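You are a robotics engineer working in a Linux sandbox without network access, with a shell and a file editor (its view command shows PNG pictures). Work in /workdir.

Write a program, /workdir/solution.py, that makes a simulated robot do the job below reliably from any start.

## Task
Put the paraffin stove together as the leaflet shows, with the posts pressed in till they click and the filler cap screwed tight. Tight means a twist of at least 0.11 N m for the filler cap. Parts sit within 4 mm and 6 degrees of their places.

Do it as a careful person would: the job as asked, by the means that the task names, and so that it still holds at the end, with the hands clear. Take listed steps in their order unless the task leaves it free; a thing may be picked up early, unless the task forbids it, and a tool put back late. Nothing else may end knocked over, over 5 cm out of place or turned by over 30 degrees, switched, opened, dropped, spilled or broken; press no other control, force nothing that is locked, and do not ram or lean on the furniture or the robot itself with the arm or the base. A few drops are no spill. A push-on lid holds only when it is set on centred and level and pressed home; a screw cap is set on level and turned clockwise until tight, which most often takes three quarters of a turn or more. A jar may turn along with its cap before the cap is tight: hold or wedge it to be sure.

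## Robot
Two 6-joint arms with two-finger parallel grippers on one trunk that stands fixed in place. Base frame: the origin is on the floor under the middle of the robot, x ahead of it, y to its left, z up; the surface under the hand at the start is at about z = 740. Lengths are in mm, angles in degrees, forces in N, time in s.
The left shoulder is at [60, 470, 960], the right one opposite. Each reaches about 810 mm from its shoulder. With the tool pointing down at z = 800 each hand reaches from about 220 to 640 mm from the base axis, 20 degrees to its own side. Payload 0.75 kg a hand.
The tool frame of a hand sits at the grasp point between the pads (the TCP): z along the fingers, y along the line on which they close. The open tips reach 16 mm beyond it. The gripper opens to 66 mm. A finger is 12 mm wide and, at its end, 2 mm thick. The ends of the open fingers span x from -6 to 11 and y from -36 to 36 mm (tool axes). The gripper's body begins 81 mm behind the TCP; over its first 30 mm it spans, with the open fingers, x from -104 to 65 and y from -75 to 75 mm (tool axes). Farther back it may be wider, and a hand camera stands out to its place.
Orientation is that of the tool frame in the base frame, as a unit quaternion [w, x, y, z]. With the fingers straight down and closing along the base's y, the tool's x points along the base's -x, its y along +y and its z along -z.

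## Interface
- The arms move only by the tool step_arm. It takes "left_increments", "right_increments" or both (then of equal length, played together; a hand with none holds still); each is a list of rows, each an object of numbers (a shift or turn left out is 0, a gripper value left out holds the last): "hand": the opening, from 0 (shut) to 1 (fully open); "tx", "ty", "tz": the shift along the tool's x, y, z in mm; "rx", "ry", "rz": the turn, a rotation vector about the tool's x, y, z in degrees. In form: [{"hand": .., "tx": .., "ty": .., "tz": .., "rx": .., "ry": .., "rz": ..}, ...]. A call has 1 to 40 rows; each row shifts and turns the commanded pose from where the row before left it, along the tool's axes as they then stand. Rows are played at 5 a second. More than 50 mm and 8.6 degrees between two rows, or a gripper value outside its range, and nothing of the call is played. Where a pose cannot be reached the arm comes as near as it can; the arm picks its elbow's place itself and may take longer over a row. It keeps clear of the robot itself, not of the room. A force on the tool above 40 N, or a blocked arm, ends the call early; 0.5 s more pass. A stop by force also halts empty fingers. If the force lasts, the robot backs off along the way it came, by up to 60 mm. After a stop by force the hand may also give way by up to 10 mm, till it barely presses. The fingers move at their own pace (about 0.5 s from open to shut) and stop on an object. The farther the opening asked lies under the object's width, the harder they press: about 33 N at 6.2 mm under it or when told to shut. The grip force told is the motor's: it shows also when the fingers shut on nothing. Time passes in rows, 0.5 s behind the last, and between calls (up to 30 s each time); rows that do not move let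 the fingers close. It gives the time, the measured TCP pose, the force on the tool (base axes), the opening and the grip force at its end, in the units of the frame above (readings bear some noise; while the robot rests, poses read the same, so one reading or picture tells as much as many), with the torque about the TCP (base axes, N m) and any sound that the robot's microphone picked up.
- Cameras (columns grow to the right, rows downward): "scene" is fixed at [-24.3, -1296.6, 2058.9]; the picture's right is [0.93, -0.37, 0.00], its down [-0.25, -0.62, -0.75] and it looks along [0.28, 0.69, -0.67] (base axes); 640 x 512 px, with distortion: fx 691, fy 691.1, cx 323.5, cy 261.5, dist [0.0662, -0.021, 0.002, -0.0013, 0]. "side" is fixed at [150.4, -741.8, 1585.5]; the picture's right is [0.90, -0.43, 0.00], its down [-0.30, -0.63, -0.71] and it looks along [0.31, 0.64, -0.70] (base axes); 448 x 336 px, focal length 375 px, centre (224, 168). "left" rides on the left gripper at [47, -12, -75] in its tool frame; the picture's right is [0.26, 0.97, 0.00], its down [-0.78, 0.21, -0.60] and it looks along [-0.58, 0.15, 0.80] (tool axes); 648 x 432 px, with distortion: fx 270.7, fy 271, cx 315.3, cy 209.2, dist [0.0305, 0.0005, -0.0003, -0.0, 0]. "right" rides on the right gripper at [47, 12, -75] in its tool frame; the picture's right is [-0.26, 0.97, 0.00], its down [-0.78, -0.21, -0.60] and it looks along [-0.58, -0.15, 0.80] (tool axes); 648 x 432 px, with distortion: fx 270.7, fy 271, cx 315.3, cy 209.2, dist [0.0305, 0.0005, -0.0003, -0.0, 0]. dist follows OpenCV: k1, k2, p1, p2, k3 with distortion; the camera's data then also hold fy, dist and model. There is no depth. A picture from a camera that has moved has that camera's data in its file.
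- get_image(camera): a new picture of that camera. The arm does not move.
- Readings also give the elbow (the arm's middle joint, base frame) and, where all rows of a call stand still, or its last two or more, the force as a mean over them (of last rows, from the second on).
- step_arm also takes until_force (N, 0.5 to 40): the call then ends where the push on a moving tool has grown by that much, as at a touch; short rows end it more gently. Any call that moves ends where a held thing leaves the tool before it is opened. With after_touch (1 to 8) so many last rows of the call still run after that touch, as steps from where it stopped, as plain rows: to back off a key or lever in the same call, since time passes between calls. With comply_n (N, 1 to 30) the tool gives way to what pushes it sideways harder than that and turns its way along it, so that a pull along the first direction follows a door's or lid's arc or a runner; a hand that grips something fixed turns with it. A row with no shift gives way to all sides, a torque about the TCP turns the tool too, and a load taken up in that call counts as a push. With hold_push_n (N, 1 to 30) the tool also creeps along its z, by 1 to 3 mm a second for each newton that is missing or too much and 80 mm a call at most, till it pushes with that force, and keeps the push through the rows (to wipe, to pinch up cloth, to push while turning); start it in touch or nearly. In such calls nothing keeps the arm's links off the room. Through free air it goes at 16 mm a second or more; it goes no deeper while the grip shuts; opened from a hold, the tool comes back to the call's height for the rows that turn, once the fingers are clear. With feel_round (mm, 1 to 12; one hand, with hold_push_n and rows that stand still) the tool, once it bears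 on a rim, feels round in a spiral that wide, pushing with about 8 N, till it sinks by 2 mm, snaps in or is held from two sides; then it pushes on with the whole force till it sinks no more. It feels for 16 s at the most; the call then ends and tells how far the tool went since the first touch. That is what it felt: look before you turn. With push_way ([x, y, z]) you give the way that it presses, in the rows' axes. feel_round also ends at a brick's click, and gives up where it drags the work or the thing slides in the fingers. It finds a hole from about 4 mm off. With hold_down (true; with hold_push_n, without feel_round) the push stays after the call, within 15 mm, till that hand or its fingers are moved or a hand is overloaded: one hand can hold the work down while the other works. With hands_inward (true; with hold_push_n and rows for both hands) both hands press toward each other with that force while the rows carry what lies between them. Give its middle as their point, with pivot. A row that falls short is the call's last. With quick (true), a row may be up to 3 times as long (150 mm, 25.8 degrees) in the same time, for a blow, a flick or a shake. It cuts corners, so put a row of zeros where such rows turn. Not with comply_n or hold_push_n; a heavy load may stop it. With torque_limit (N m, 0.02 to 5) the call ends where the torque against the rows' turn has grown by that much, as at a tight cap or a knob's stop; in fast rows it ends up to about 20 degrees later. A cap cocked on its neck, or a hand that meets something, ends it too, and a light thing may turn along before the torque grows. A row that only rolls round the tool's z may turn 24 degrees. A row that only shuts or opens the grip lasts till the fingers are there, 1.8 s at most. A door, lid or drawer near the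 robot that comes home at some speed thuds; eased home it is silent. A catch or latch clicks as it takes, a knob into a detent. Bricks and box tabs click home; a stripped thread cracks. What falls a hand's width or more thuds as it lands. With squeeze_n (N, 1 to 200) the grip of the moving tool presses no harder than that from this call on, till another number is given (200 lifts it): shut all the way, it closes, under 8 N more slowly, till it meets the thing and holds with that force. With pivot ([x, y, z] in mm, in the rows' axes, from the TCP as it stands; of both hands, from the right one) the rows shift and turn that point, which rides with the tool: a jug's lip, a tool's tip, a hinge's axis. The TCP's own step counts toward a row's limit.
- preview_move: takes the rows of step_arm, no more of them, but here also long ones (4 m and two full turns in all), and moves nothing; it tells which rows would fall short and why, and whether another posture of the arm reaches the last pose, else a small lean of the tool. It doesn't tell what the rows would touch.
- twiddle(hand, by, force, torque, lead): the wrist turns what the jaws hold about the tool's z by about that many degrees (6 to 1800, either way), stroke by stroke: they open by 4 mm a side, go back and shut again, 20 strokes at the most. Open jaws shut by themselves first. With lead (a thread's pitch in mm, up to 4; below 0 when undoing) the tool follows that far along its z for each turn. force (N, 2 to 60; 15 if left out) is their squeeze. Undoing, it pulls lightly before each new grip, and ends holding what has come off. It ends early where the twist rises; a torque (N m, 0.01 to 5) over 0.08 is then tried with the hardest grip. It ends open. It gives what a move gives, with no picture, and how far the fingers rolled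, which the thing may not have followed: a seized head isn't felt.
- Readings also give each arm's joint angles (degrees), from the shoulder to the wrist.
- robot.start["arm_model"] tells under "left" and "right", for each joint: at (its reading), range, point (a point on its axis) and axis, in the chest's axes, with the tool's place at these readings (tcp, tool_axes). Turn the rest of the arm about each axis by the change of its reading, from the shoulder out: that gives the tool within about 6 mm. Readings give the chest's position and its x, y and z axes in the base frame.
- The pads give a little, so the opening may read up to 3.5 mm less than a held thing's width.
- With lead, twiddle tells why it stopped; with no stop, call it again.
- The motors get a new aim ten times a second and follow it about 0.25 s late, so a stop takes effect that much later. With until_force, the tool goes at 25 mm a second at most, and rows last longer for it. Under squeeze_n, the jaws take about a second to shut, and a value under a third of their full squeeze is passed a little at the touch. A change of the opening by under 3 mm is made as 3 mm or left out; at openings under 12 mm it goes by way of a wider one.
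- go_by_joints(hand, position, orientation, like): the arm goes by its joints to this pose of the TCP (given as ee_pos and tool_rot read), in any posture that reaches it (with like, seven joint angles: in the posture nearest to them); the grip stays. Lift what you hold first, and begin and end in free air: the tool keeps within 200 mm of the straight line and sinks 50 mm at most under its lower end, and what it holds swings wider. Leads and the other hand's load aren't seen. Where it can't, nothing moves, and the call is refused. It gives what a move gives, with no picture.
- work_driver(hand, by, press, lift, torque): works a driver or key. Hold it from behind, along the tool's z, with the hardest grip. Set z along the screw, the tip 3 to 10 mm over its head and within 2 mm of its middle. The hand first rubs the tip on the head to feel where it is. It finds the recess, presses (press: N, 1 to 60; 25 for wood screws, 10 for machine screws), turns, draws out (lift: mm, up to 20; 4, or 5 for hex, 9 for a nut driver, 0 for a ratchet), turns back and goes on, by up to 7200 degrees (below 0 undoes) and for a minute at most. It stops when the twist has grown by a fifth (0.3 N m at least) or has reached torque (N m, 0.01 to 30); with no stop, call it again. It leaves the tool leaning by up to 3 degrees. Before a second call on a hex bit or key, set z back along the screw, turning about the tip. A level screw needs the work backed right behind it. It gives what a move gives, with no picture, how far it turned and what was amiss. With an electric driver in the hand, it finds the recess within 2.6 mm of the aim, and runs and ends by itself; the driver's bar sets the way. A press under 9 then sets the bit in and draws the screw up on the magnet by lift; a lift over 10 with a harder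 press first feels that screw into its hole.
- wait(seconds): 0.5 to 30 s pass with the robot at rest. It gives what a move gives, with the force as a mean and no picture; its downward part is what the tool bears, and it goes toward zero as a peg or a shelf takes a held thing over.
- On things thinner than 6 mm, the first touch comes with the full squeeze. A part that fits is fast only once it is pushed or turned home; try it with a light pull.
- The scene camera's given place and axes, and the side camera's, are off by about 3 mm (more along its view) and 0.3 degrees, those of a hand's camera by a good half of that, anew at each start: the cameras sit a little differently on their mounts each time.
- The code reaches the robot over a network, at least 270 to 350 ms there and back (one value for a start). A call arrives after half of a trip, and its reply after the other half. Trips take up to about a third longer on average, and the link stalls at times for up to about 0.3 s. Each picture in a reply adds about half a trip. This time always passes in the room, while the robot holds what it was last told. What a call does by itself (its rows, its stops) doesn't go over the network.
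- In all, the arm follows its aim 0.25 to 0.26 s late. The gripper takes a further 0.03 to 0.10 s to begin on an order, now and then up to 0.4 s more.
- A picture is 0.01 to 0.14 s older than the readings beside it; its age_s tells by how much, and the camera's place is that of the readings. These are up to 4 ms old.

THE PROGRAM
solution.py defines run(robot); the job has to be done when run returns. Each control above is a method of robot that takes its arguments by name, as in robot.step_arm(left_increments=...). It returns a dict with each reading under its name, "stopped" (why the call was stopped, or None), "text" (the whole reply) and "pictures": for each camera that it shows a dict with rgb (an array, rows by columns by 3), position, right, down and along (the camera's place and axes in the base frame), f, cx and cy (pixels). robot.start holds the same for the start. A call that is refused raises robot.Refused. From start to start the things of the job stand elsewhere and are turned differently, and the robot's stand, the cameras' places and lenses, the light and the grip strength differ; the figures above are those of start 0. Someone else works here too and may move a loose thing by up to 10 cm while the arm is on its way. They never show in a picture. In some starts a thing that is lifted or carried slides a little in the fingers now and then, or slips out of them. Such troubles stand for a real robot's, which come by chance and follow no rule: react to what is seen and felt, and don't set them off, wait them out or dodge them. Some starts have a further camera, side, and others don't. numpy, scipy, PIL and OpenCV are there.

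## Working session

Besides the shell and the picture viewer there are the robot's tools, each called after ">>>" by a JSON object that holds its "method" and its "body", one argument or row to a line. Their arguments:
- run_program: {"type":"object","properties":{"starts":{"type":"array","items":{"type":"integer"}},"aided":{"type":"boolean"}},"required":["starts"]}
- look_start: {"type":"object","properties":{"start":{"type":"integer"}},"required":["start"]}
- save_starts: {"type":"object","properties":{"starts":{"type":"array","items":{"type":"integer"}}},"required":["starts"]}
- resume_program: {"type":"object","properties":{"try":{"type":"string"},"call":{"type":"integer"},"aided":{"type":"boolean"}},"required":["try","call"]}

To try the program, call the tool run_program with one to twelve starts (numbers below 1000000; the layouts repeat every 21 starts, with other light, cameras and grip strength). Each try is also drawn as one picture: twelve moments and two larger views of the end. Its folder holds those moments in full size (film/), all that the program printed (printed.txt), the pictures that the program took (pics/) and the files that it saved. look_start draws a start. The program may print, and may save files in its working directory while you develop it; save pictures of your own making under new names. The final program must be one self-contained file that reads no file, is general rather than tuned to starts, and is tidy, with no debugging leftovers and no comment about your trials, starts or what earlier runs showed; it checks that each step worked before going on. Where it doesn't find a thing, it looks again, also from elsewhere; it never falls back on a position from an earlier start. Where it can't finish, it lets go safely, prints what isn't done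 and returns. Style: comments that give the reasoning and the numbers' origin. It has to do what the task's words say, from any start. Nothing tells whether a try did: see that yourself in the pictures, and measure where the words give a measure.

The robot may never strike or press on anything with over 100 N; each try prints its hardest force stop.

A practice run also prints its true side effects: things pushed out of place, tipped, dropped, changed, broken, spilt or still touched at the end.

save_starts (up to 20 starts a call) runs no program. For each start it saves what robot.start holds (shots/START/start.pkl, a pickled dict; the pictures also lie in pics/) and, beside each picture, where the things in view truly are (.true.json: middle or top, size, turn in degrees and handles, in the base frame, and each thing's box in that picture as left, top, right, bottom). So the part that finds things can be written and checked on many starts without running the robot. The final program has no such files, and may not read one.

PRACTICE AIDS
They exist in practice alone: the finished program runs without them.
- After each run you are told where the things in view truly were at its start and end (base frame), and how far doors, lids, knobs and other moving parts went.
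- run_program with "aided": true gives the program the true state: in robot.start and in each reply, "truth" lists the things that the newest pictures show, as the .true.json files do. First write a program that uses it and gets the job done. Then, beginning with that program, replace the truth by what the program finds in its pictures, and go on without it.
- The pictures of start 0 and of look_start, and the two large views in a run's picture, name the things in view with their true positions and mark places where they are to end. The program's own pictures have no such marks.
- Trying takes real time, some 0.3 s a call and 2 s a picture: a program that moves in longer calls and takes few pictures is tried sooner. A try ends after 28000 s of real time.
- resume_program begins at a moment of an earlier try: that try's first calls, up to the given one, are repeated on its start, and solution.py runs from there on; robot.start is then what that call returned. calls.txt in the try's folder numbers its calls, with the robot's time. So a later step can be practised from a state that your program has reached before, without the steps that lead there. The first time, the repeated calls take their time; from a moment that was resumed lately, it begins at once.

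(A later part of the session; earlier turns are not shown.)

```bash
cd /workdir && cat src/a_geo.py src/b_parts.py src/c_belief.py
```

```text
from typing import NamedTuple

import cv2
import numpy as np
from numpy.linalg import inv, norm
from scipy.spatial import cKDTree
from scipy.spatial.transform import Rotation


class Trouble(Exception):
    """A step did not work out."""


# ---------------------------------------------------------------- poses (4x4; mm, degrees)

def shift(x=0.0, y=0.0, z=0.0):
    pose = np.eye(4)
    pose[:3, 3] = x, y, z
    return pose


def turn(axis, angle):
    c, s = np.cos(np.radians(angle)), np.sin(np.radians(angle))
    i, j = {'x': (1, 2), 'y': (2, 0), 'z': (0, 1)}[axis]
    pose = np.eye(4)
    pose[i, i], pose[i, j], pose[j, i], pose[j, j] = c, -s, s, c
    return pose


def to_pose(six):
    """The pose of a shift and a rotation vector."""
    pose = shift(*six[:3])
    pose[:3, :3] = cv2.Rodrigues(np.radians(six[3:]))[0]
    return pose


def to_six(pose):
    return np.r_[pose[:3, 3], Rotation.from_matrix(pose[:3, :3]).as_rotvec(degrees=True)]


def apply(pose, points):
    return np.asarray(points, float) @ pose[:3, :3].T + pose[:3, 3]


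def polar(radius, angle, z=0.0):
    return np.array([radius * np.cos(np.radians(angle)), radius * np.sin(np.radians(angle)), z])


def bearing(vector):
    return np.degrees(np.arctan2(vector[1], vector[0]))


def wrap(angle, period=360.0):
    return (angle + period / 2) % period - period / 2


def tilt(pose):
    return np.degrees(np.arccos(np.clip(pose[2, 2], -1, 1)))


def pointing(place, heading, lean=0.0, roll=0.0):
    """A tool pose: fingers down, then leant so that their tips swing toward the heading."""
    return shift(*place) @ turn('z', heading) @ turn('y', 180 - lean) @ turn('z', roll)


# ---------------------------------------------------------------- shapes

TABLE, GREEN, BLACK, BRASS, RED, WHITE, WOOD, SHINY, RIM, MESH = range(10)


class Shape:
    """A body made of turned pieces (material, axis, profile of radius and height) and of
    upright boxes (material, pose of the middle, half sizes)."""

    def __init__(self, lathes=(), boxes=()):
        self.lathes, self.boxes = list(lathes), list(boxes)
        # Flat rings get a trace of slope, so that one formula serves for every cone.
        self.cones = np.array([(axis[0], axis[1], r0, z0, r1, z1 if z1 != z0 else z0 + 0.01, material)
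                               for material, axis, profile in self.lathes
                               for (r0, z0), (r1, z1) in zip(profile, profile[1:])]).reshape(-1, 7)
        self.rings = np.array(sorted({(axis[0], axis[1], r, z) for _, axis, profile in self.lathes
                                      for r, z in profile if r > 0})).reshape(-1, 4)
        corners = [apply(pose, np.multiply(half, (a, b, c))) for _, pose, half in self.boxes
                   for a in (-1, 1) for b in (-1, 1) for c in (-1, 1)]
        spans = np.array([(np.hypot(x, y) + r, z) for x, y, r, z in self.rings]
                         + [(np.hypot(x, y), z) for x, y, z in corners])
        self.radius, self.top = spans.max(0)
        self.middle = np.array([0, 0, (self.top + spans[:, 1].min()) / 2])
        self.bound = np.hypot(spans[:, 0], spans[:, 1] - self.middle[2]).max()

    def core(self):
        """A plainer shape to search for: a rack's block, or else what is round about the axis."""
        block = [piece for piece in self.boxes if piece[0] == WOOD]
        return Shape(boxes=block) if block else Shape(piece for piece in self.lathes if norm(piece[1][:2]) == 0)

    def points(self):
        """Points on the rims."""
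        return np.array([polar(r, angle, z) + (x, y, 0) for x, y, r, z in self.rings
                         for angle in np.linspace(0, 360, 4 + int(r / 4), endpoint=False)])

    def gap(self, points):
        """How far each point keeps from the body, taken as solid down to the ground."""
        x, y, r, z = self.rings.T
        beside = [np.hypot(points[:, :1] - x, points[:, 1:2] - y) - r]
        above = [points[:, 2:] - z]
        for _, pose, half in self.boxes:
            outside = np.abs(apply(inv(pose), points)) - half
            beside.append(outside[:, :2].max(1, keepdims=True))
            above.append(points[:, 2:] - pose[2, 3] - half[2])
        return np.maximum(np.hstack(beside), np.hstack(above)).min(1)

    def cast(self, eye, rays):
        """How far each unit ray from the eye goes till it meets the body, and what it meets."""
        depth, material = np.full(len(rays), np.inf), np.zeros(len(rays), int)
        near = norm(np.cross(rays, self.middle - eye), axis=1) < self.bound
        rays, hits, kinds = rays[near], [], []
        x, y, r0, z0, r1, z1, cone_material = self.cones.T
        slope = (r1 - r0) / (z1 - z0)
        ex, ey, er = eye[0] - x, eye[1] - y, r0 + slope * (eye[2] - z0)
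        dx, dy, dz = rays.T[:, :, None]
        a = dx ** 2 + dy ** 2 - (slope * dz) ** 2
        b = dx * ex + dy * ey - slope * dz * er
        with np.errstate(invalid='ignore', divide='ignore'):
            root = np.sqrt(b * b - a * (ex ** 2 + ey ** 2 - er ** 2))
            for t in ((-b - root) / a, (-b + root) / a):
                z = eye[2] + t * dz
                hits.append(np.where((t > 0) & ((z - z0) * (z - z1) <= 0), t, np.inf))
                kinds += list(cone_material)
            for box_material, pose, half in self.boxes:
                start, way = apply(inv(pose), eye), rays @ pose[:3, :3]
                t = np.stack([(half - start) / way, (np.negative(half) - start) / way])
                enter, leave = t.min(0).max(1), t.max(0).min(1)
                hits.append(np.where((enter > 0) & (enter < leave), enter, np.inf)[:, None])
                kinds.append(box_material)
        hits = np.hstack(hits)
        depth[near], material[near] = hits.min(1), np.array(kinds)[hits.argmin(1)]
        return depth, np.where(np.isfinite(depth), material, TABLE)

    def outline(self, eye, step):
        """Points, about a step apart, and their tangents on all lines that may show as edges."""
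        points, tangents, lines = [], [], []
        for x, y, r, z in self.rings:
            angle = np.linspace(0, 2 * np.pi, int(np.clip(2 * np.pi * r / step, 12, 110)), endpoint=False)
            c, s = np.cos(angle), np.sin(angle)
            points.append(np.c_[x + r * c, y + r * s, z + 0 * c])
            tangents.append(np.c_[-s, c, 0 * c])
        for x, y, r0, z0, r1, z1, _ in self.cones:
            toward = eye[:2] - (x, y)
            cosine = (r0 + (r1 - r0) / (z1 - z0) * (eye[2] - z0)) / max(norm(toward), 1e-6)
            if abs(cosine) < 1 and abs(z1 - z0) > 3:
                for side in (-1, 1):
                    angle = bearing(toward) + side * np.degrees(np.arccos(cosine))
                    lines.append((polar(r0, angle, z0) + (x, y, 0), polar(r1, angle, z1) + (x, y, 0)))
        for _, pose, half in self.boxes:
            for axis in range(3):
                for a, b in ((1, 1), (1, -1), (-1, 1), (-1, -1)):
                    lines.append([apply(pose, np.roll((end, a, b), axis) * half) for end in (-1, 1)])
        for start, end in lines:
            length = norm(end - start)
            count = max(1, int(length / step))
            points.append(start + (np.arange(count)[:, None] + 0.5) / count * (end - start))
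            tangents.append(np.tile((end - start) / length, (count, 1)))
        return np.vstack(points), np.vstack(tangents)
# The parts, measured in hand-camera pictures. Each has its origin under its middle; the tank's x
# points away from the filler neck, at the far socket.
AXIS = (0, 0)
TUBES = [polar(38, 22.5 + 45 * k, 101) for k in range(8)]
SOCKETS = [polar(98, 120 * k, 73) for k in range(3)]
NECK = polar(95.3, 180, 70)
DECK = 92.0


def sleeve_shape(outer):
    """Perforated sheet between two beads."""
    wall = outer - 1.2
    return Shape([(MESH, AXIS, [(outer - 2, 80), (outer - 2, 0), (outer, 0), (outer, 2), (wall, 3), (wall, 77), (outer, 78), (outer, 80)]),
                  (RIM, AXIS, [(outer, 80), (outer - 2, 80)])])


def mouth_pieces(top, rim, outer, inner, foot):
    return [(SHINY, top, [(outer, foot), (outer, top[2])]), (rim, top, [(outer, top[2]), (inner, top[2])]),
            (BLACK, top, [(inner, top[2]), (0, top[2] - 1)])]


def wick_pieces(axis=AXIS, foot=0.0):
    return [(SHINY, axis, [(0, foot), (4, foot), (4, foot + 80)]),
            (WHITE, axis, [(4, foot + 80), (4, foot + 114), (0, foot + 114)])]


def post_pieces(axis=AXIS, foot=0.0):
    return [(SHINY, axis, [(0, foot), (5, foot), (5, foot + 122), (3.3, foot + 122), (3.3, foot + 133), (0, foot + 136)])]


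TANK = Shape(
    [(GREEN, AXIS, [(119.5, 0), (119.5, 44), (116.7, 50.3), (112.7, 54.7), (50, 56), (50, 88.5)]),
     (BLACK, AXIS, [(50, 88.5), (70.6, 88.5), (70.6, 98.5), (68.7, 99.4), (67.3, 96), (67.3, DECK), (27, DECK),
                    (22.2, 101.4), (0, 101.4)])]
    + mouth_pieces(NECK, BRASS, 13.1, 10.5, 55)
    + [piece for tube in TUBES for piece in mouth_pieces(tube, BRASS, 6.55, 0, DECK)[:2]]
    + [piece for socket in SOCKETS for piece in mouth_pieces(socket, RIM, 9, 5.3, 55)])
CAP = Shape([(RED, AXIS, [(0, 0), (16.4, 0), (16.4, 17), (0, 17)])])
WICK = Shape(wick_pieces())
POST = Shape(post_pieces())
NARROW, WIDE = sleeve_shape(29), sleeve_shape(48)
JACKET = Shape([(GREEN, AXIS, [(64, 0), (66, 0), (66, 80), (64, 80), (64, 0)])])
SPREADER = Shape([(BLACK, AXIS, [(0, 0), (25, 0), (25, 6), (30.5, 6), (30.5, 9.5), (7, 9.5)]),
                  (SHINY, AXIS, [(7, 9.5), (7, 24)]), (BRASS, AXIS, [(7, 24), (0, 24)])])
PLATE = Shape([(GREEN, AXIS, [(68.5, 3), (68.5, 0), (111, 0), (116.6, 17), (115, 17), (110, 3), (68.5, 3)])]
              + [(SHINY, polar(98, 120 * k), [(4, 3.1), (0, 3.1)]) for k in range(3)])
SUPPORT = Shape([(BLACK, AXIS, [(83.5, 0), (91.7, 0), (91.7, 8), (83.5, 8), (83.5, 0)])],
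                [(BLACK, turn('z', 45 + 90 * k) @ shift(r, 0, z), half) for k in range(4)
                 for r, z, half in ((62, 25, (29, 3, 7)), (87.5, 13, (4.5, 5, 5)))])
WICK_RACK, POST_RACK = (36.5, 72, 20.5), (30, 46, 19)
WICK_HOLES = [np.array([x, y, 6.0]) for x in (-18, 18) for y in (-51, -17, 17, 51)]
POST_HOLES = [np.array([0, y, 6.0]) for y in (-32, 0, 32)]


def rack_shape(half, pieces, holes):
    return Shape([piece for hole in holes for piece in pieces(hole, hole[2])], [(WOOD, shift(z=half[2]), half)])
# ---------------------------------------------------------------- what is known, and how well

class Belief:
    """One Gaussian over the errors of both arms and the poses of all things."""

    def __init__(self):
        self.x, self.cov = np.zeros(0), np.zeros((0, 0))

    def add(self, sigmas):
        index = len(self.x) + np.arange(len(sigmas))
        self.x, self.cov = np.r_[self.x, np.zeros(len(sigmas))], np.pad(self.cov, (0, len(sigmas)))
        self.fade(index, sigmas)
        return index

    def fade(self, index, sigmas, keep=0.0):
        """Forget these entries, wholly or all but a share, in favour of zero with that spread."""
        self.x[index] *= keep
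        self.cov[index] *= keep
        self.cov[:, index] *= keep
        self.loosen(index, np.multiply(sigmas, np.sqrt(1 - keep ** 2)))

    def loosen(self, index, sigmas):
        self.cov[index, index] += np.square(sigmas)

    def linearise(self, pose_of, index):
        """A pose that depends on these entries, its derivatives, and its covariance."""
        pose = pose_of(self.x)
        back, slopes = inv(pose), np.zeros((6, len(self.x)))
        for i in index:
            x = self.x.copy()
            x[i] += 1e-3
            step = back @ pose_of(x)
            slopes[:, i] = np.r_[step[:3, 3], np.degrees([step[2, 1], step[0, 2], step[1, 0]])] * 1e3
        return pose, slopes, slopes @ self.cov @ slopes.T

    def learn(self, slopes, prior, change, information):
        """Take in that a linearised pose was found changed by so much."""
        gain = self.cov @ slopes.T @ inv(prior)
        self.x += gain @ change
        self.cov -= gain @ (prior - inv(inv(prior) + information)) @ gain.T
        self.cov = (self.cov + self.cov.T) / 2


class Thing:
    """A body at parent * frame * (small unknown pose) * local; the parent is a thing or an arm."""

    def __init__(self, belief, name, shape=None, period=0):
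        self.belief, self.name, self.shape, self.period = belief, name, shape, period
        self.index = belief.add(np.zeros(6))
        self.parent = self.frame = self.local = None

    def put(self, parent, frame, sigmas, local=np.eye(4)):
        self.parent, self.frame, self.local = parent, frame, local
        self.belief.fade(self.index, sigmas)

    def relative(self, x=None):
        return self.frame @ to_pose((self.belief.x if x is None else x)[self.index]) @ self.local

    def pose(self, x=None):
        return self.parent.pose(x) @ self.relative(x) if self.parent else self.relative(x)

    def depends(self):
        return set(self.index) | (self.parent.depends() if self.parent else set())
```

```bash
cd /workdir && cat src/d_arm.py src/e_vision.py
```

```text
# ---------------------------------------------------------------- the arms

# Upper arm, forearm and hand, from robot.start["arm_model"]. Joint vectors here are: azimuth, upper
# arm from the vertical, elbow, forearm roll, wrist pitch, wrist roll.
LINKS = np.array([305.85, 300.0, 199.7])
OPEN = 66.0
# The joint readings are off by some degrees, the links and the shoulder by some millimetres.
ARM_SIGMAS = np.r_[[2.0] * 3, [3.0] * 3, [2.0] * 3, [1.5] * 3]
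MOUNT_SIGMAS = np.r_[[1.5] * 3, [0.3] * 3]
# What these leave unexplained; it changes as the arm moves on.
SLACK_SIGMAS = np.r_[[0.7] * 3, [0.15] * 3]


def joint_frames(q, links=LINKS):
    """The frames at shoulder, elbow, wrist and tool, from the shoulder's place."""
    shoulder = turn('z', q[0]) @ turn('y', q[1])
    elbow = shoulder @ shift(z=links[0]) @ turn('y', q[2])
    wrist = elbow @ shift(z=links[1]) @ turn('z', q[3]) @ turn('y', q[4])
    return shoulder, elbow, wrist, wrist @ turn('z', q[5]) @ shift(z=links[2])


def joints_for(tool, links=LINKS):
    upper, fore, hand = links
    wrist = apply(tool, (0, 0, -hand))
    span = min(norm(wrist), upper + fore - 1e-3)
    slant = np.degrees(np.arctan2(norm(wrist[:2]), wrist[2]))
    first = slant - np.degrees(np.arccos((upper ** 2 + span ** 2 - fore ** 2) / (2 * upper * span)))
    second = slant + np.degrees(np.arccos((fore ** 2 + span ** 2 - upper ** 2) / (2 * fore * span)))
    rest = (turn('z', bearing(wrist)) @ turn('y', second)).T @ tool
    return np.r_[bearing(wrist), first, second - first, Rotation.from_matrix(rest[:3, :3]).as_euler('ZYZ', degrees=True)]


def lattice(low, high, step):
    axes = [np.linspace(a, b, 2 + int((b - a) / step)) for a, b in zip(low, high)]
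    return np.stack(np.meshgrid(*axes), -1).reshape(-1, 3)


def finger_points(opening):
    """Measured in pictures: a finger widens from 12 to 48 mm and thickens from 3 to 24 mm."""
    x, y, z = lattice((-1, 0, -55), (1, 1, 16.5), 7).T
    x, y, z = np.r_[x, 0 * x], np.r_[y, y], np.r_[z, z]
    half = np.c_[x * np.interp(z, (-55, 16.5), (24, 6)), opening / 2 + y * np.interp(z, (-55, -10, 16.5), (24, 12.5, 3)), z]
    return np.vstack([half, half * (1, -1, 1)])


def body_points(side):
    """The fingers' rail, the camera, the motor and the wrist."""
    return np.vstack([lattice((-24, -75, -100), (24, 75, -70), 16),
                      lattice((36, -12.7 * side - 13, -95), (65, -12.7 * side + 13, -66), 11),
                      lattice((-104, -28, -135), (-30, 28, -95), 20), lattice((-32, -32, -240), (32, 32, -100), 33)])


def camera_mount(side):
    """The hand camera's pose in the tool frame: it looks at a point 10 mm behind the TCP."""
    place = np.array([47.3, -12.7 * side, -75.0])
    along = ((0, 0, -10) - place) / norm((0, 0, -10) - place)
    right = np.array([along[1], -along[0], 0]) / norm(along[:2])
    mount = shift(*place)
    mount[:3, :3] = np.c_[right, np.cross(along, right), along]
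    return mount


class Arm:
    """Moves one hand to true poses, by making up for the reading's errors and the joints' friction."""

    def __init__(self, robot, belief, name):
        self.robot, self.belief, self.name = robot, belief, name
        self.side = 1 if name == 'left' else -1
        self.base = shift(*np.add(robot.start['chest position'], (60, 470 * self.side, 0)))
        self.mount, self.body = camera_mount(self.side), body_points(self.side)
        self.held, self.pair, self.tree = None, (), (None, None)
        self.errors, self.mount_errors = belief.add(ARM_SIGMAS), belief.add(MOUNT_SIGMAS)
        self.slack = belief.add(SLACK_SIGMAS)
        self.reading_bias, self.pictures = np.zeros(6), 0
        self.drag, self.way = np.zeros((2, 6)), np.zeros(6)
        self.q = None
        self.read(robot.start)
        self.command, self.anchored = self.q, False

    # -- where it is

    def read(self, reply):
        w, x, y, z = reply[self.name + '_tool_rot']
        self.reading = shift(*reply[self.name + '_ee_pos'])
        self.reading[:3, :3] = Rotation.from_quat([x, y, z, w]).as_matrix()
        self.opening, self.posture = reply[self.name + '_opening'], reply[self.name + '_joint angles']
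        self.heard = str(reply.get('heard'))
        self.force = np.array(reply[self.name + '_ft_force'])
        self.torque = np.array(reply[self.name + '_wrist_torque'])
        q = joints_for(inv(self.base) @ self.reading @ to_pose(self.reading_bias))
        if self.q is not None:
            # Some 60 degrees of joint motion make the slack a new one.
            self.belief.fade(self.slack, SLACK_SIGMAS, np.exp(-norm(q - self.q) / 60))
        self.q = q

    def read_camera(self, camera):
        """A picture's camera pose is the finer reading; the other one is trimmed to agree with it."""
        tool = camera @ inv(self.mount)
        self.pictures += 1
        self.reading_bias += (to_six(inv(self.reading) @ tool) - self.reading_bias) / min(self.pictures, 15)
        self.q = joints_for(inv(self.base) @ tool)

    def pose(self, x=None, q=None):
        x = self.belief.x if x is None else x
        errors = x[self.errors]
        tool = joint_frames((self.q if q is None else q) + errors[:6], LINKS + errors[6:9])[-1]
        return self.base @ shift(*errors[9:]) @ tool @ to_pose(x[self.slack])

    def depends(self):
        return set(self.errors) | set(self.slack)

    def solve(self, pose):
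        """The joint readings at which the tool truly has this pose."""
        errors = self.belief.x[self.errors]
        tool = inv(self.base @ shift(*errors[9:])) @ pose @ inv(to_pose(self.belief.x[self.slack]))
        return joints_for(tool, LINKS + errors[6:9]) - errors[:6]

    def can_reach(self, pose, bend=22):
        """The elbow has to stay bent and the wrist too, or friction cannot be made up for."""
        q = self.solve(pose)
        return q[1] < 76 and q[2] > bend and abs(q[3]) < 100 and 10 < q[4] < 120 and abs(q[5]) < 160

    def outside(self):
        """A search tree of points on the hand and along the forearm."""
        if self.tree[0] is not self.q:
            _, elbow, wrist, _ = (self.base @ frame for frame in joint_frames(self.q))
            forearm = apply(elbow, lattice((-35, -35, 0), (35, 35, LINKS[1]), 40))
            hand = apply(self.pose(), np.vstack([self.body, finger_points(self.opening)]))
            self.tree = self.q, cKDTree(np.vstack([forearm, hand]))
        return self.tree[1]

    def heading(self, place):
        return bearing(np.subtract(place[:2], self.base[:2, 3]))

    # -- moving

    def lag(self, q, way):
        """How far the joints rest from their command after moving this way (-1, 0 or 1 each): sag
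        and friction, both growing with the levers (m) of the arm's weight; fitted to free moves."""
        shoulder, elbow, wrist, tool = joint_frames(q)
        at_elbow, at_wrist, at_tool = (frame[:3, 3] @ polar(1e-3, q[0]) for frame in (elbow, wrist, tool))
        hand = np.cross(tool[:3, 3] - wrist[:3, 3], (0, 0, -1e-3))
        upper = 0.35 * at_elbow + 0.5 * at_wrist + 0.15 * at_tool
        sag = np.array([0, 0.05 + 3.36 * upper, 1.57 * (0.7 * at_wrist + 0.3 * at_tool - at_elbow),
                        4.6 * hand @ elbow[:3, 2], 1.1 * hand @ wrist[:3, 1], 0])
        friction = np.array([0.11, 0.47 + 1.78 * upper, 0.4, 0.12, 0.2, 0.19])
        return sag - way * friction + self.drag[0] + way * self.drag[1]

    def jump(self, pose):
        """Go by the joints. As this command is absolute, the rows after it start from a known pose."""
        q = self.solve(pose)
        command = q - self.lag(q, 0)
        aim = self.base @ joint_frames(command)[-1]
        x, y, z, w = Rotation.from_matrix(aim[:3, :3]).as_quat()
        self.read(self.robot.go_by_joints(hand=self.name, position=list(aim[:3, 3]), orientation=[w, x, y, z], like=self.posture))
        self.command, self.way, self.anchored = command, np.zeros(6), True

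    def send(self, commands, widths=(), **options):
        """Play commanded joint vectors, one a row, with the openings (mm) of the first rows."""
        rows, before = [], joint_frames(self.command)[-1]
        for q, width in zip(commands, list(widths) + [None] * len(commands)):
            after = joint_frames(q)[-1]
            step = to_six(inv(before) @ after)
            count = int(np.ceil(max(norm(step[:3]) / 48, norm(step[3:]) / 8.4, 1e-9)))
            stations = [before @ to_pose(step * k / count) for k in range(count + 1)]
            for a, b in zip(stations, stations[1:]):
                rows.append(dict(zip(('tx', 'ty', 'tz', 'rx', 'ry', 'rz'), map(float, to_six(inv(a) @ b)))))
                if width is not None:
                    rows[-1]['hand'] = float(np.clip(width / OPEN, 0, 1))
            before = after
        for first in range(0, len(rows), 40):
            reply = self.robot.step_arm(**{self.name + '_increments': rows[first:first + 40]}, **options)
            self.read(reply)
            if reply['stopped']:
                # Both arms now hold where they are, by commands that can only be guessed.
                for arm in self.pair:
                    arm.read(reply)
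                    arm.command, arm.way, arm.anchored = arm.q - arm.lag(arm.q, 0), np.zeros(6), False
                return reply
        self.command = commands[-1]
        return reply

    def follow(self, path, width=None, free=True, **options):
        """Lead the joints along a path. Each command runs ahead by the friction; the last one takes
        that lead back, since a joint creeps on as long as it is left under tension."""
        commands, before, way = [], self.q, np.zeros(6)
        pace = np.clip(np.abs(np.subtract(path, self.q)).max(0) / 0.05, 0, 1)
        for q in path:
            way = np.where(np.abs(q - before) > 1e-4, np.sign(q - before) * pace, way)
            commands.append(q - self.lag(q, way))
            before = q
        commands += [commands[-1]] * 2 + [path[-1] - self.lag(path[-1], 0)]
        reply, self.way = self.send(commands, [width], **options), np.zeros(6)
        if free and self.anchored:
            miss = np.clip(self.q - path[-1], -0.8, 0.8)
            self.drag += 0.15 * miss, 0.08 * miss * way
        return reply

    def route(self, poses, speed):
        """Joint vectors through these poses at up to so many mm a row, in arcs about the shoulder,
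        easing in at the start and out at the end."""
        def unroll(pose):
            heading = self.heading(pose[:3, 3])
            return heading, turn('z', -heading) @ inv(self.base) @ pose

        stops = [unroll(pose) for pose in [self.pose()] + list(poses)]
        legs = [(b[0] - a[0], to_six(inv(a[1]) @ b[1])) for a, b in zip(stops, stops[1:])]
        # A degree counts as 10 mm at the shoulder and as 5 mm at the tool.
        marks = np.cumsum([0] + [max(np.hypot(10 * swing, norm(step[:3])), 5 * norm(step[3:]), 1e-6) for swing, step in legs])
        count = int(np.ceil(1.5 * marks[-1] / speed))
        share = np.arange(1, count + 1) / count
        path = []
        for mark in marks[-1] * share ** 2 * (3 - 2 * share):
            leg = min(np.searchsorted(marks, mark), len(legs)) - 1
            part = (mark - marks[leg]) / (marks[leg + 1] - marks[leg])
            (heading, start), (swing, step) = stops[leg], legs[leg]
            path.append(self.solve(self.base @ turn('z', heading + part * swing) @ start @ to_pose(part * step)))
        return path

    def move(self, *poses, speed=36, **options):
        return self.follow(self.route(poses, speed), **options)

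    def sink(self, down, point=None, aside=(0, 0)):
        """Carry the command on downward by so much, and move a point of the load aside. Joints that
        keep their direction keep their friction and follow closely. So shoulder and elbow only sink,
        and the way aside is left to the azimuth and the wrist, which turn back easily."""
        pose, change = self.pose(), np.zeros(6)
        if point is not None:
            wrist = apply(pose, (0, 0, -LINKS[2]))
            frame = shift(*wrist) @ turn('z', self.heading(wrist))
            out, across = np.dot(aside, frame[:2, :2])
            change = self.solve(frame @ turn('y', -np.degrees(out / (wrist[2] - point[2]))) @ inv(frame) @ pose) - self.q
            change[0] += np.degrees(across / norm(point[:2] - self.base[:2, 3]))
        rate = self.solve(shift(z=-1) @ pose) - self.q
        change += down * rate
        way = np.where(np.abs(change) > (0.025, 9, 9, 0.08, 0.08, 0.1), np.sign(change), self.way)
        way[1:3] = np.clip(rate[1:3] / 0.015, -1, 1)
        start = self.command + self.lag(self.q, self.way) - self.lag(self.q, way)
        self.way, rows = way, 2 + int(down / 5)
        return self.send([start + change * k / rows for k in range(1, rows + 1)])

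    def relax(self, width=None):
        """Take all tension out of the joints, and only then move the fingers."""
        self.way = np.zeros(6)
        return self.send([self.q - self.lag(self.q, 0)] * 2, [None, width])

    def grip(self, width, **options):
        return self.send([self.command], [width], **options)
# ---------------------------------------------------------------- seeing

# Each material's looks, taken from pictures of it: mean and spread of log brightness, of log
# red/green and of log green/blue, all against the table in the same picture.
LOOKS = {
    TABLE: ((-0.15, 0, 0), (0.28, 0.03, 0.04)),
    GREEN: ((-0.65, -0.55, 0.08), (0.4, 0.19, 0.08)),
    BLACK: ((-1.1, -0.05, -0.13), (0.27, 0.05, 0.08)),
    BRASS: ((-0.45, 0.12, 0.52), (0.35, 0.07, 0.17)),
    RED: ((-0.65, 0.88, -0.09), (0.35, 0.24, 0.11)),
    WHITE: ((0.14, -0.06, -0.13), (0.2, 0.03, 0.045)),
    WOOD: ((-0.7, 0.25, 0.08), (0.25, 0.05, 0.05)),
    SHINY: ((-0.8, 0, 0.1), (0.42, 0.25, 0.3)),
    RIM: ((-0.1, -0.08, -0.1), (0.2, 0.04, 0.05)),
    MESH: ((-0.5, -0.02, -0.01), (0.28, 0.07, 0.06)),
}
# A finger (x, distance from its pad, z in the tool frame) and the gripper's body with the camera.
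FINGER = np.array([(-3, 0, 16.5), (8.5, 0, 16.5), (8.5, 3, 16.5), (-3, 3, 16.5),
                   (-30, 0, -55), (24, 0, -55), (24, 34, -55), (-30, 34, -55)])
CARRIER = np.array([(x, y, z) for x in (-30, 24) for y in (14, 52) for z in (-36, -70)])
BODY = np.array([(x, y, z) for x in (-104, 75) for y in (-75, 75) for z in (-55, -200)])


def sample(image, pixels):
    pixels = np.asarray(pixels, np.float32)
    return cv2.remap(image, pixels.reshape(len(pixels), -1, 2), None, cv2.INTER_LINEAR,
                     borderMode=cv2.BORDER_REPLICATE).reshape(pixels.shape[:-1] + image.shape[2:])


def camera_pose(picture):
    pose = shift(*picture['position'])
    pose[:3, :3] = Rotation.from_matrix(np.c_[picture['right'], picture['down'], picture['along']]).as_matrix()
    return pose


class View:
    """A hand camera's picture, with what is needed to compare shapes with it."""

    def __init__(self, picture, arm, other):
        self.arm, self.q = arm, arm.q
        self.focal = np.array([picture['f'], picture.get('fy', picture['f'])])
        self.centre = np.array([picture['cx'], picture['cy']])
        self.distortion = np.array(picture.get('dist', np.zeros(5)), float)
        self.image = cv2.GaussianBlur(picture['rgb'].astype(np.float32), (0, 0), 0.5)
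        self.free = np.zeros(self.image.shape[:2], np.float32)
        self.free[2:-2, 2:-2] = 1
        for hand in (arm, other):
            for side in (-1, 1):
                for corners in (FINGER, CARRIER):
                    self.hide(hand.pose(), (corners + (0, hand.opening / 2, 0)) * (1, side, 1))
        self.hide(other.pose(), BODY)
        self.free = cv2.erode(self.free, np.ones((5, 5)))

        red, green, blue = cv2.split(np.log(self.image + 10))
        light = (red + green + blue) / 3
        self.colour = np.dstack([light, red - green, green - blue])
        # The tan table is the yardstick for exposure and colour cast.
        tan = (np.abs(red - green - 0.15) < 0.15) & (np.abs(green - blue - 0.27) < 0.17) & (light > 4.4) & (self.free > 0)
        table = np.median(self.colour[tan], axis=0) if tan.sum() > 500 else (5.1, 0.15, 0.27)
        self.colour -= np.float32(table)
        self.maps = {}

    def hide(self, pose, corners):
        """Blank out a convex body."""
        corners = apply(inv(self.pose()) @ pose, corners)
        points = (corners[:, None, None] + (corners[:, None] - corners[:, None, None])
                  * np.linspace(0, 1, 12)[:, None]).reshape(-1, 3)
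        points = points[points[:, 2] > 0.35 * norm(points, axis=1)]
        if len(points):
            cv2.fillConvexPoly(self.free, cv2.convexHull(np.int32(self.project(points).round())), 0)

    def pose(self, x=None):
        x = self.arm.belief.x if x is None else x
        return self.arm.pose(x, self.q) @ self.arm.mount @ to_pose(x[self.arm.mount_errors])

    def project(self, points):
        flat = points[..., :2] / np.maximum(points[..., 2:], 1)
        x, y = flat[..., 0], flat[..., 1]
        k1, k2, p1, p2, k3 = self.distortion
        r = np.minimum(x * x + y * y, 3)
        grow = 1 + r * (k1 + r * (k2 + r * k3))
        return np.stack([x * grow + 2 * p1 * x * y + p2 * (r + 2 * x * x),
                         y * grow + 2 * p2 * x * y + p1 * (r + 2 * y * y)], -1) * self.focal + self.centre

    def likeness(self, material):
        """For each pixel, from 0 to 1, how well it could show this material."""
        if material not in self.maps:
            mean, spread = np.float32(LOOKS[material])
            off = np.square((self.colour - mean) / spread).sum(2)
            self.maps[material] = 1 / (1 + np.square(off / 7))
        return self.maps[material]

    def distinct(self, material):
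        """Where this material shows and the table does not. Perforated steel mirrors the table, and
        is told from it by its holes: brightness that changes in every direction."""
        if material not in (MESH, RIM):
            return self.likeness(material) * (1 - self.likeness(TABLE)) * self.free
        down, right = np.gradient(self.colour[..., 0])
        a, b, c = (cv2.GaussianBlur(part, (0, 0), 2.5) for part in (right * right, down * down, right * down))
        grain = np.sqrt(np.maximum((a + b) / 2 - np.hypot((a - b) / 2, c), 0))
        return np.clip((grain - 0.01) / 0.02, 0, 1) * self.likeness(MESH) * self.free


class Edges:
    """The edge points that a shape shows at a pose in the camera's frame, among other things."""

    def __init__(self, view, shape, pose, others=(), step=3.0, masked=True):
        eye = inv(pose)[:3, 3]
        points, tangents = shape.outline(eye, step * norm(eye - shape.middle) / view.focal[0])
        seen = apply(pose, points)
        pixels = view.project(seen)
        keep = ((sample(view.free, pixels) > 0.99) | (not masked)) & (seen[:, 2] > 20)
        self.share = keep.mean()
        points, seen, pixels, tangents = points[keep], seen[keep], pixels[keep], tangents[keep] @ pose[:3, :3].T
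        distance = norm(seen, axis=1)
        across = np.cross(seen, tangents)
        across /= norm(across, axis=1)[:, None] + 1e-9
        # One ray a little to either side tells what the edge parts, and whether it is hidden.
        rays = np.vstack([seen / distance[:, None] + side * 0.6 / view.focal[0] * across for side in (-1, 1)])
        depth, material = shape.cast(eye, rays @ pose[:3, :3])
        own = np.isfinite(depth)
        for other, other_pose in others:
            other_depth, other_material = other.cast(inv(other_pose)[:3, 3], rays @ other_pose[:3, :3])
            nearer = other_depth < depth
            depth[nearer], material[nearer], own[nearer] = other_depth[nearer], other_material[nearer], False
        behind = np.minimum(depth.reshape(2, -1) - distance, 99)
        material, own = material.reshape(2, -1), own.reshape(2, -1)
        # A ray that grazes a round side enters it well before the outline's own point.
        graze = np.where(behind.max(0) > 4, 2 + np.sqrt(shape.radius * distance / view.focal[0] * 1.5), 3)
        keep = ((behind.min(0) > -graze) & ((np.abs(behind) < graze) & own).any(0)
                & ((material[0] != material[1]) | (behind.max(0) > 6)))
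        along = view.project(seen + 0.1 * tangents) - pixels
        normals = np.c_[-along[:, 1], along[:, 0]] / (norm(along, axis=1)[:, None] + 1e-9)
        normals *= np.sign(((view.project(seen + across) - pixels) * normals).sum(1))[:, None]
        # The nearer side comes first, and normals point away from it.
        flip = np.where(material[0] != material[1], np.where(np.abs(behind[0] - behind[1]) > 4, behind[1] < behind[0],
                                                             material[1] < material[0]), behind[1] < behind[0])
        self.points, self.pixels = points[keep], pixels[keep]
        self.normals = np.where(flip[:, None], -normals, normals)[keep]
        self.material = np.where(flip, material[::-1], material)[:, keep]
        self.own = np.where(flip, own[::-1], own)[:, keep]

    def slopes(self, view, pose):
        """How many pixels each point moves along its normal for a small change of the pose."""
        moved = [view.project(apply(pose @ to_pose(1e-2 * unit), self.points)) for unit in np.eye(6)]
        return (((np.array(moved) - self.pixels) * self.normals).sum(2) * 1e2).T

    def candidates(self, view, reach):
        """The six likeliest edges along each normal: how far off they lie, and their worth (0 to 1)."""
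        steps = np.arange(-reach - 2, reach + 2.1, 0.5)
        line = self.pixels[:, None] + steps[:, None] * self.normals[:, None]
        beside = 1.2 * self.normals[:, None, ::-1] * (1, -1)
        colour = sum(sample(view.image, line + k * beside) for k in (-1, 0, 1)) / 3
        jump = norm(colour[:, 5:-1] - colour[:, 1:-5], axis=2)
        before, here, after = jump[:, :-2], jump[:, 1:-1], jump[:, 2:]
        contrast = here / (colour[:, 4:-4].mean(2) + 40)
        worth = contrast ** 2 / (contrast ** 2 + 0.12 ** 2) * (here > before) * (here >= after)
        for side, part in enumerate((slice(1, -7), slice(7, -1))):
            for material in np.unique(self.material[side]):
                rows = self.material[side] == material
                like = sample(view.likeness(material), line[rows, part])
                # What lies behind a body is less certain than the body itself.
                worth[rows] *= np.where(self.own[side, rows, None], 0.1 + 0.9 * like, 0.5 + 0.5 * like)
        worth *= sample(view.free, line[:, 4:-4]) > 0.5
        offsets = steps[4:-4] + 0.25 * np.clip((before - after) / np.minimum(before - 2 * here + after, -1e-6), -1, 1)
        best = np.argsort(-worth * (1 - 0.3 * np.abs(offsets) / reach), axis=1)[:, :6]
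        return np.take_along_axis(offsets, best, 1), np.take_along_axis(worth, best, 1)


def match(view, shape, pose, prior, others, guess=None):
    """Fit a shape's edges to the picture, near a pose with this covariance. Gives a score from 0 to 1,
    the change of the pose and the information that the edges hold on it."""
    random = np.random.default_rng(0)
    change = np.zeros(6) if guess is None else guess
    stiffness, score, information = inv(prior), 0.0, np.zeros((6, 6))
    for again in range(4):
        now = pose @ to_pose(change)
        edges = Edges(view, shape, now, others)
        if len(edges.points) < 12:
            return 0.0, change, np.zeros((6, 6))
        # Steps are taken in the frame of the pose as it now stands; this turns them into changes.
        into = np.array([to_six(to_pose(change) @ to_pose(1e-2 * unit)) - change for unit in np.eye(6)]).T * 1e2
        slopes = edges.slopes(view, now) @ inv(into)
        # Search widely by drawing poses, but no farther than the edges' slopes hold (about 7 pixels).
        cov = inv(stiffness + slopes.T @ slopes / len(slopes) / (7.0, 3.0, 1.5, 1.5)[again] ** 2)
        spread = np.sqrt(np.einsum('ij,jk,ik->i', slopes, cov, slopes))
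        offsets, worth = edges.candidates(view, int(np.clip(3 * np.percentile(spread, 90), 4, 24)))
        step, few = np.zeros(6), slice(None, None, 1 + len(slopes) // 250)
        while True:
            width = np.sqrt(np.trace(slopes @ cov @ slopes.T) / len(slopes))
            if width < 0.7:
                break
            draws = np.vstack([step, step + random.standard_normal((500, 6)) @ np.linalg.cholesky(cov).T])
            miss = np.float32(draws @ slopes[few].T)[:, :, None] - np.float32(offsets[few])
            fit = (np.float32(worth[few]) / (1 + np.square(miss / np.float32(0.6 + 0.4 * width)))).max(2).mean(1)
            merit = 100 * fit - 0.5 * (((change + draws) @ stiffness) * (change + draws)).sum(1)
            best = draws[np.argsort(-merit)[:20]]
            step, cov = best[:5].mean(0), 0.5 * np.cov(best.T) + 0.2 * cov
        # Least squares on the nearest edges. Blur makes each kind of edge lie a little off; that
        # offset is fitted along and left out again.
        kinds = np.unique(edges.material[0] * 16 + edges.material[1], return_inverse=True)[1]
        full = np.c_[slopes, np.eye(kinds.max() + 1)[kinds]]
        step = np.r_[step, np.zeros(kinds.max() + 1)]
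        held = np.eye(len(step)) / 0.35 ** 2
        held[:6, :6] = stiffness
        for width in (1.2, 0.9, 0.7, 0.6, 0.6):
            miss = offsets - (full @ step)[:, None]
            weights = worth / (1 + (miss / width) ** 2) ** 2
            pick = np.arange(len(full)), weights.argmax(1)
            # Neighbouring points err alike, so that many count for no more than 100 of 0.5 pixels each.
            weight = weights[pick] * min(1, 100 / len(full)) / 0.5 ** 2
            normal = full.T * weight @ full + held
            step += np.linalg.solve(normal, full.T @ (weight * miss[pick]) - held @ (step + np.pad(change, (0, len(step) - 6))))
        change = change + step[:6]
        score = (worth / (1 + (offsets - (full @ step)[:, None]) ** 2)).max(1).mean()
        information = inv(inv(normal)[:6, :6]) - stiffness
        if np.sqrt(np.mean((slopes @ step[:6]) ** 2)) < 0.8:
            break
    return score, change, information


def best_turn(view, shape, pose, period):
    """The pose turned about its own axis to where the most edges meet."""
    def merit(angle):
        edges = Edges(view, shape, pose @ turn('z', angle))
        if not len(edges.points):
            return 0
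        offsets, worth = edges.candidates(view, 3)
        return ((worth / (1 + (offsets / 1.5) ** 2)).max(1) - 0.2).sum()

    return pose @ turn('z', max(np.arange(0, period, 2.5), key=merit))


def search(view, shape, floor, reach):
    """Likely poses of a shape that stands on a plane (in the camera's frame), within reach of its
    origin, best first. This goes by colour alone: the body's just inside its edges, not so outside."""
    maps = np.zeros((len(LOOKS),) + view.free.shape, np.float32)
    for material in {piece[0] for piece in shape.lathes + shape.boxes} - {SHINY}:
        maps[material] = cv2.GaussianBlur(view.distinct(material), (0, 0), 1.5)
    anything = maps.max(0) > 0.5
    height, width = view.free.shape
    cell = 70.0
    fine = np.linspace(-0.45, 0.45, 10) * cell
    moves = np.array([(a, b, 0) for a in fine for b in fine])
    cells = np.arange(-round(reach / cell), round(reach / cell) + 1) * cell
    found = []
    for x, y in ((x, y) for x in cells for y in cells if np.hypot(x, y) < reach + cell / 2):
        here = floor @ shift(x, y)
        middle = apply(here, shape.middle)
        size = view.focal[0] * (shape.bound + cell / 2) / max(middle[2], 1)
        (left, top), (right, bottom) = np.int32([view.project(middle) - size, view.project(middle) + size]).clip(0)
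        if middle[2] < 60 or norm(middle) > 600 or anything[top:bottom, left:right].sum() < 60:
            continue
        for yaw in range(0, 180, 12) if shape.boxes else (0,):
            pose = here @ turn('z', yaw)
            edges = Edges(view, shape, pose, step=9, masked=False)
            telling = (edges.material[0] != edges.material[1]) & (edges.material[0] != SHINY) & (edges.material[1] != MESH)
            if telling.sum() < 6:
                continue
            pixels = view.project(apply(pose, edges.points[telling]) + (moves @ floor[:3, :3].T)[:, None])
            like = []
            for side in (-2.5, 5):
                u, v = np.int32(pixels + side * edges.normals[telling] + 0.5).transpose(2, 0, 1)
                u, v = u.clip(0, width - 1), v.clip(0, height - 1)
                like.append(maps[edges.material[0, telling], v, u])
            shown = view.free[v, u]
            merit = ((like[0] - like[1]) * shown).sum(1) / (shown.sum(1) + 0.3 * telling.sum() + 1)
            found.append((merit.max(), here @ shift(*moves[merit.argmax()]) @ turn('z', yaw)))
    return sorted(found, key=lambda entry: -entry[0])
```

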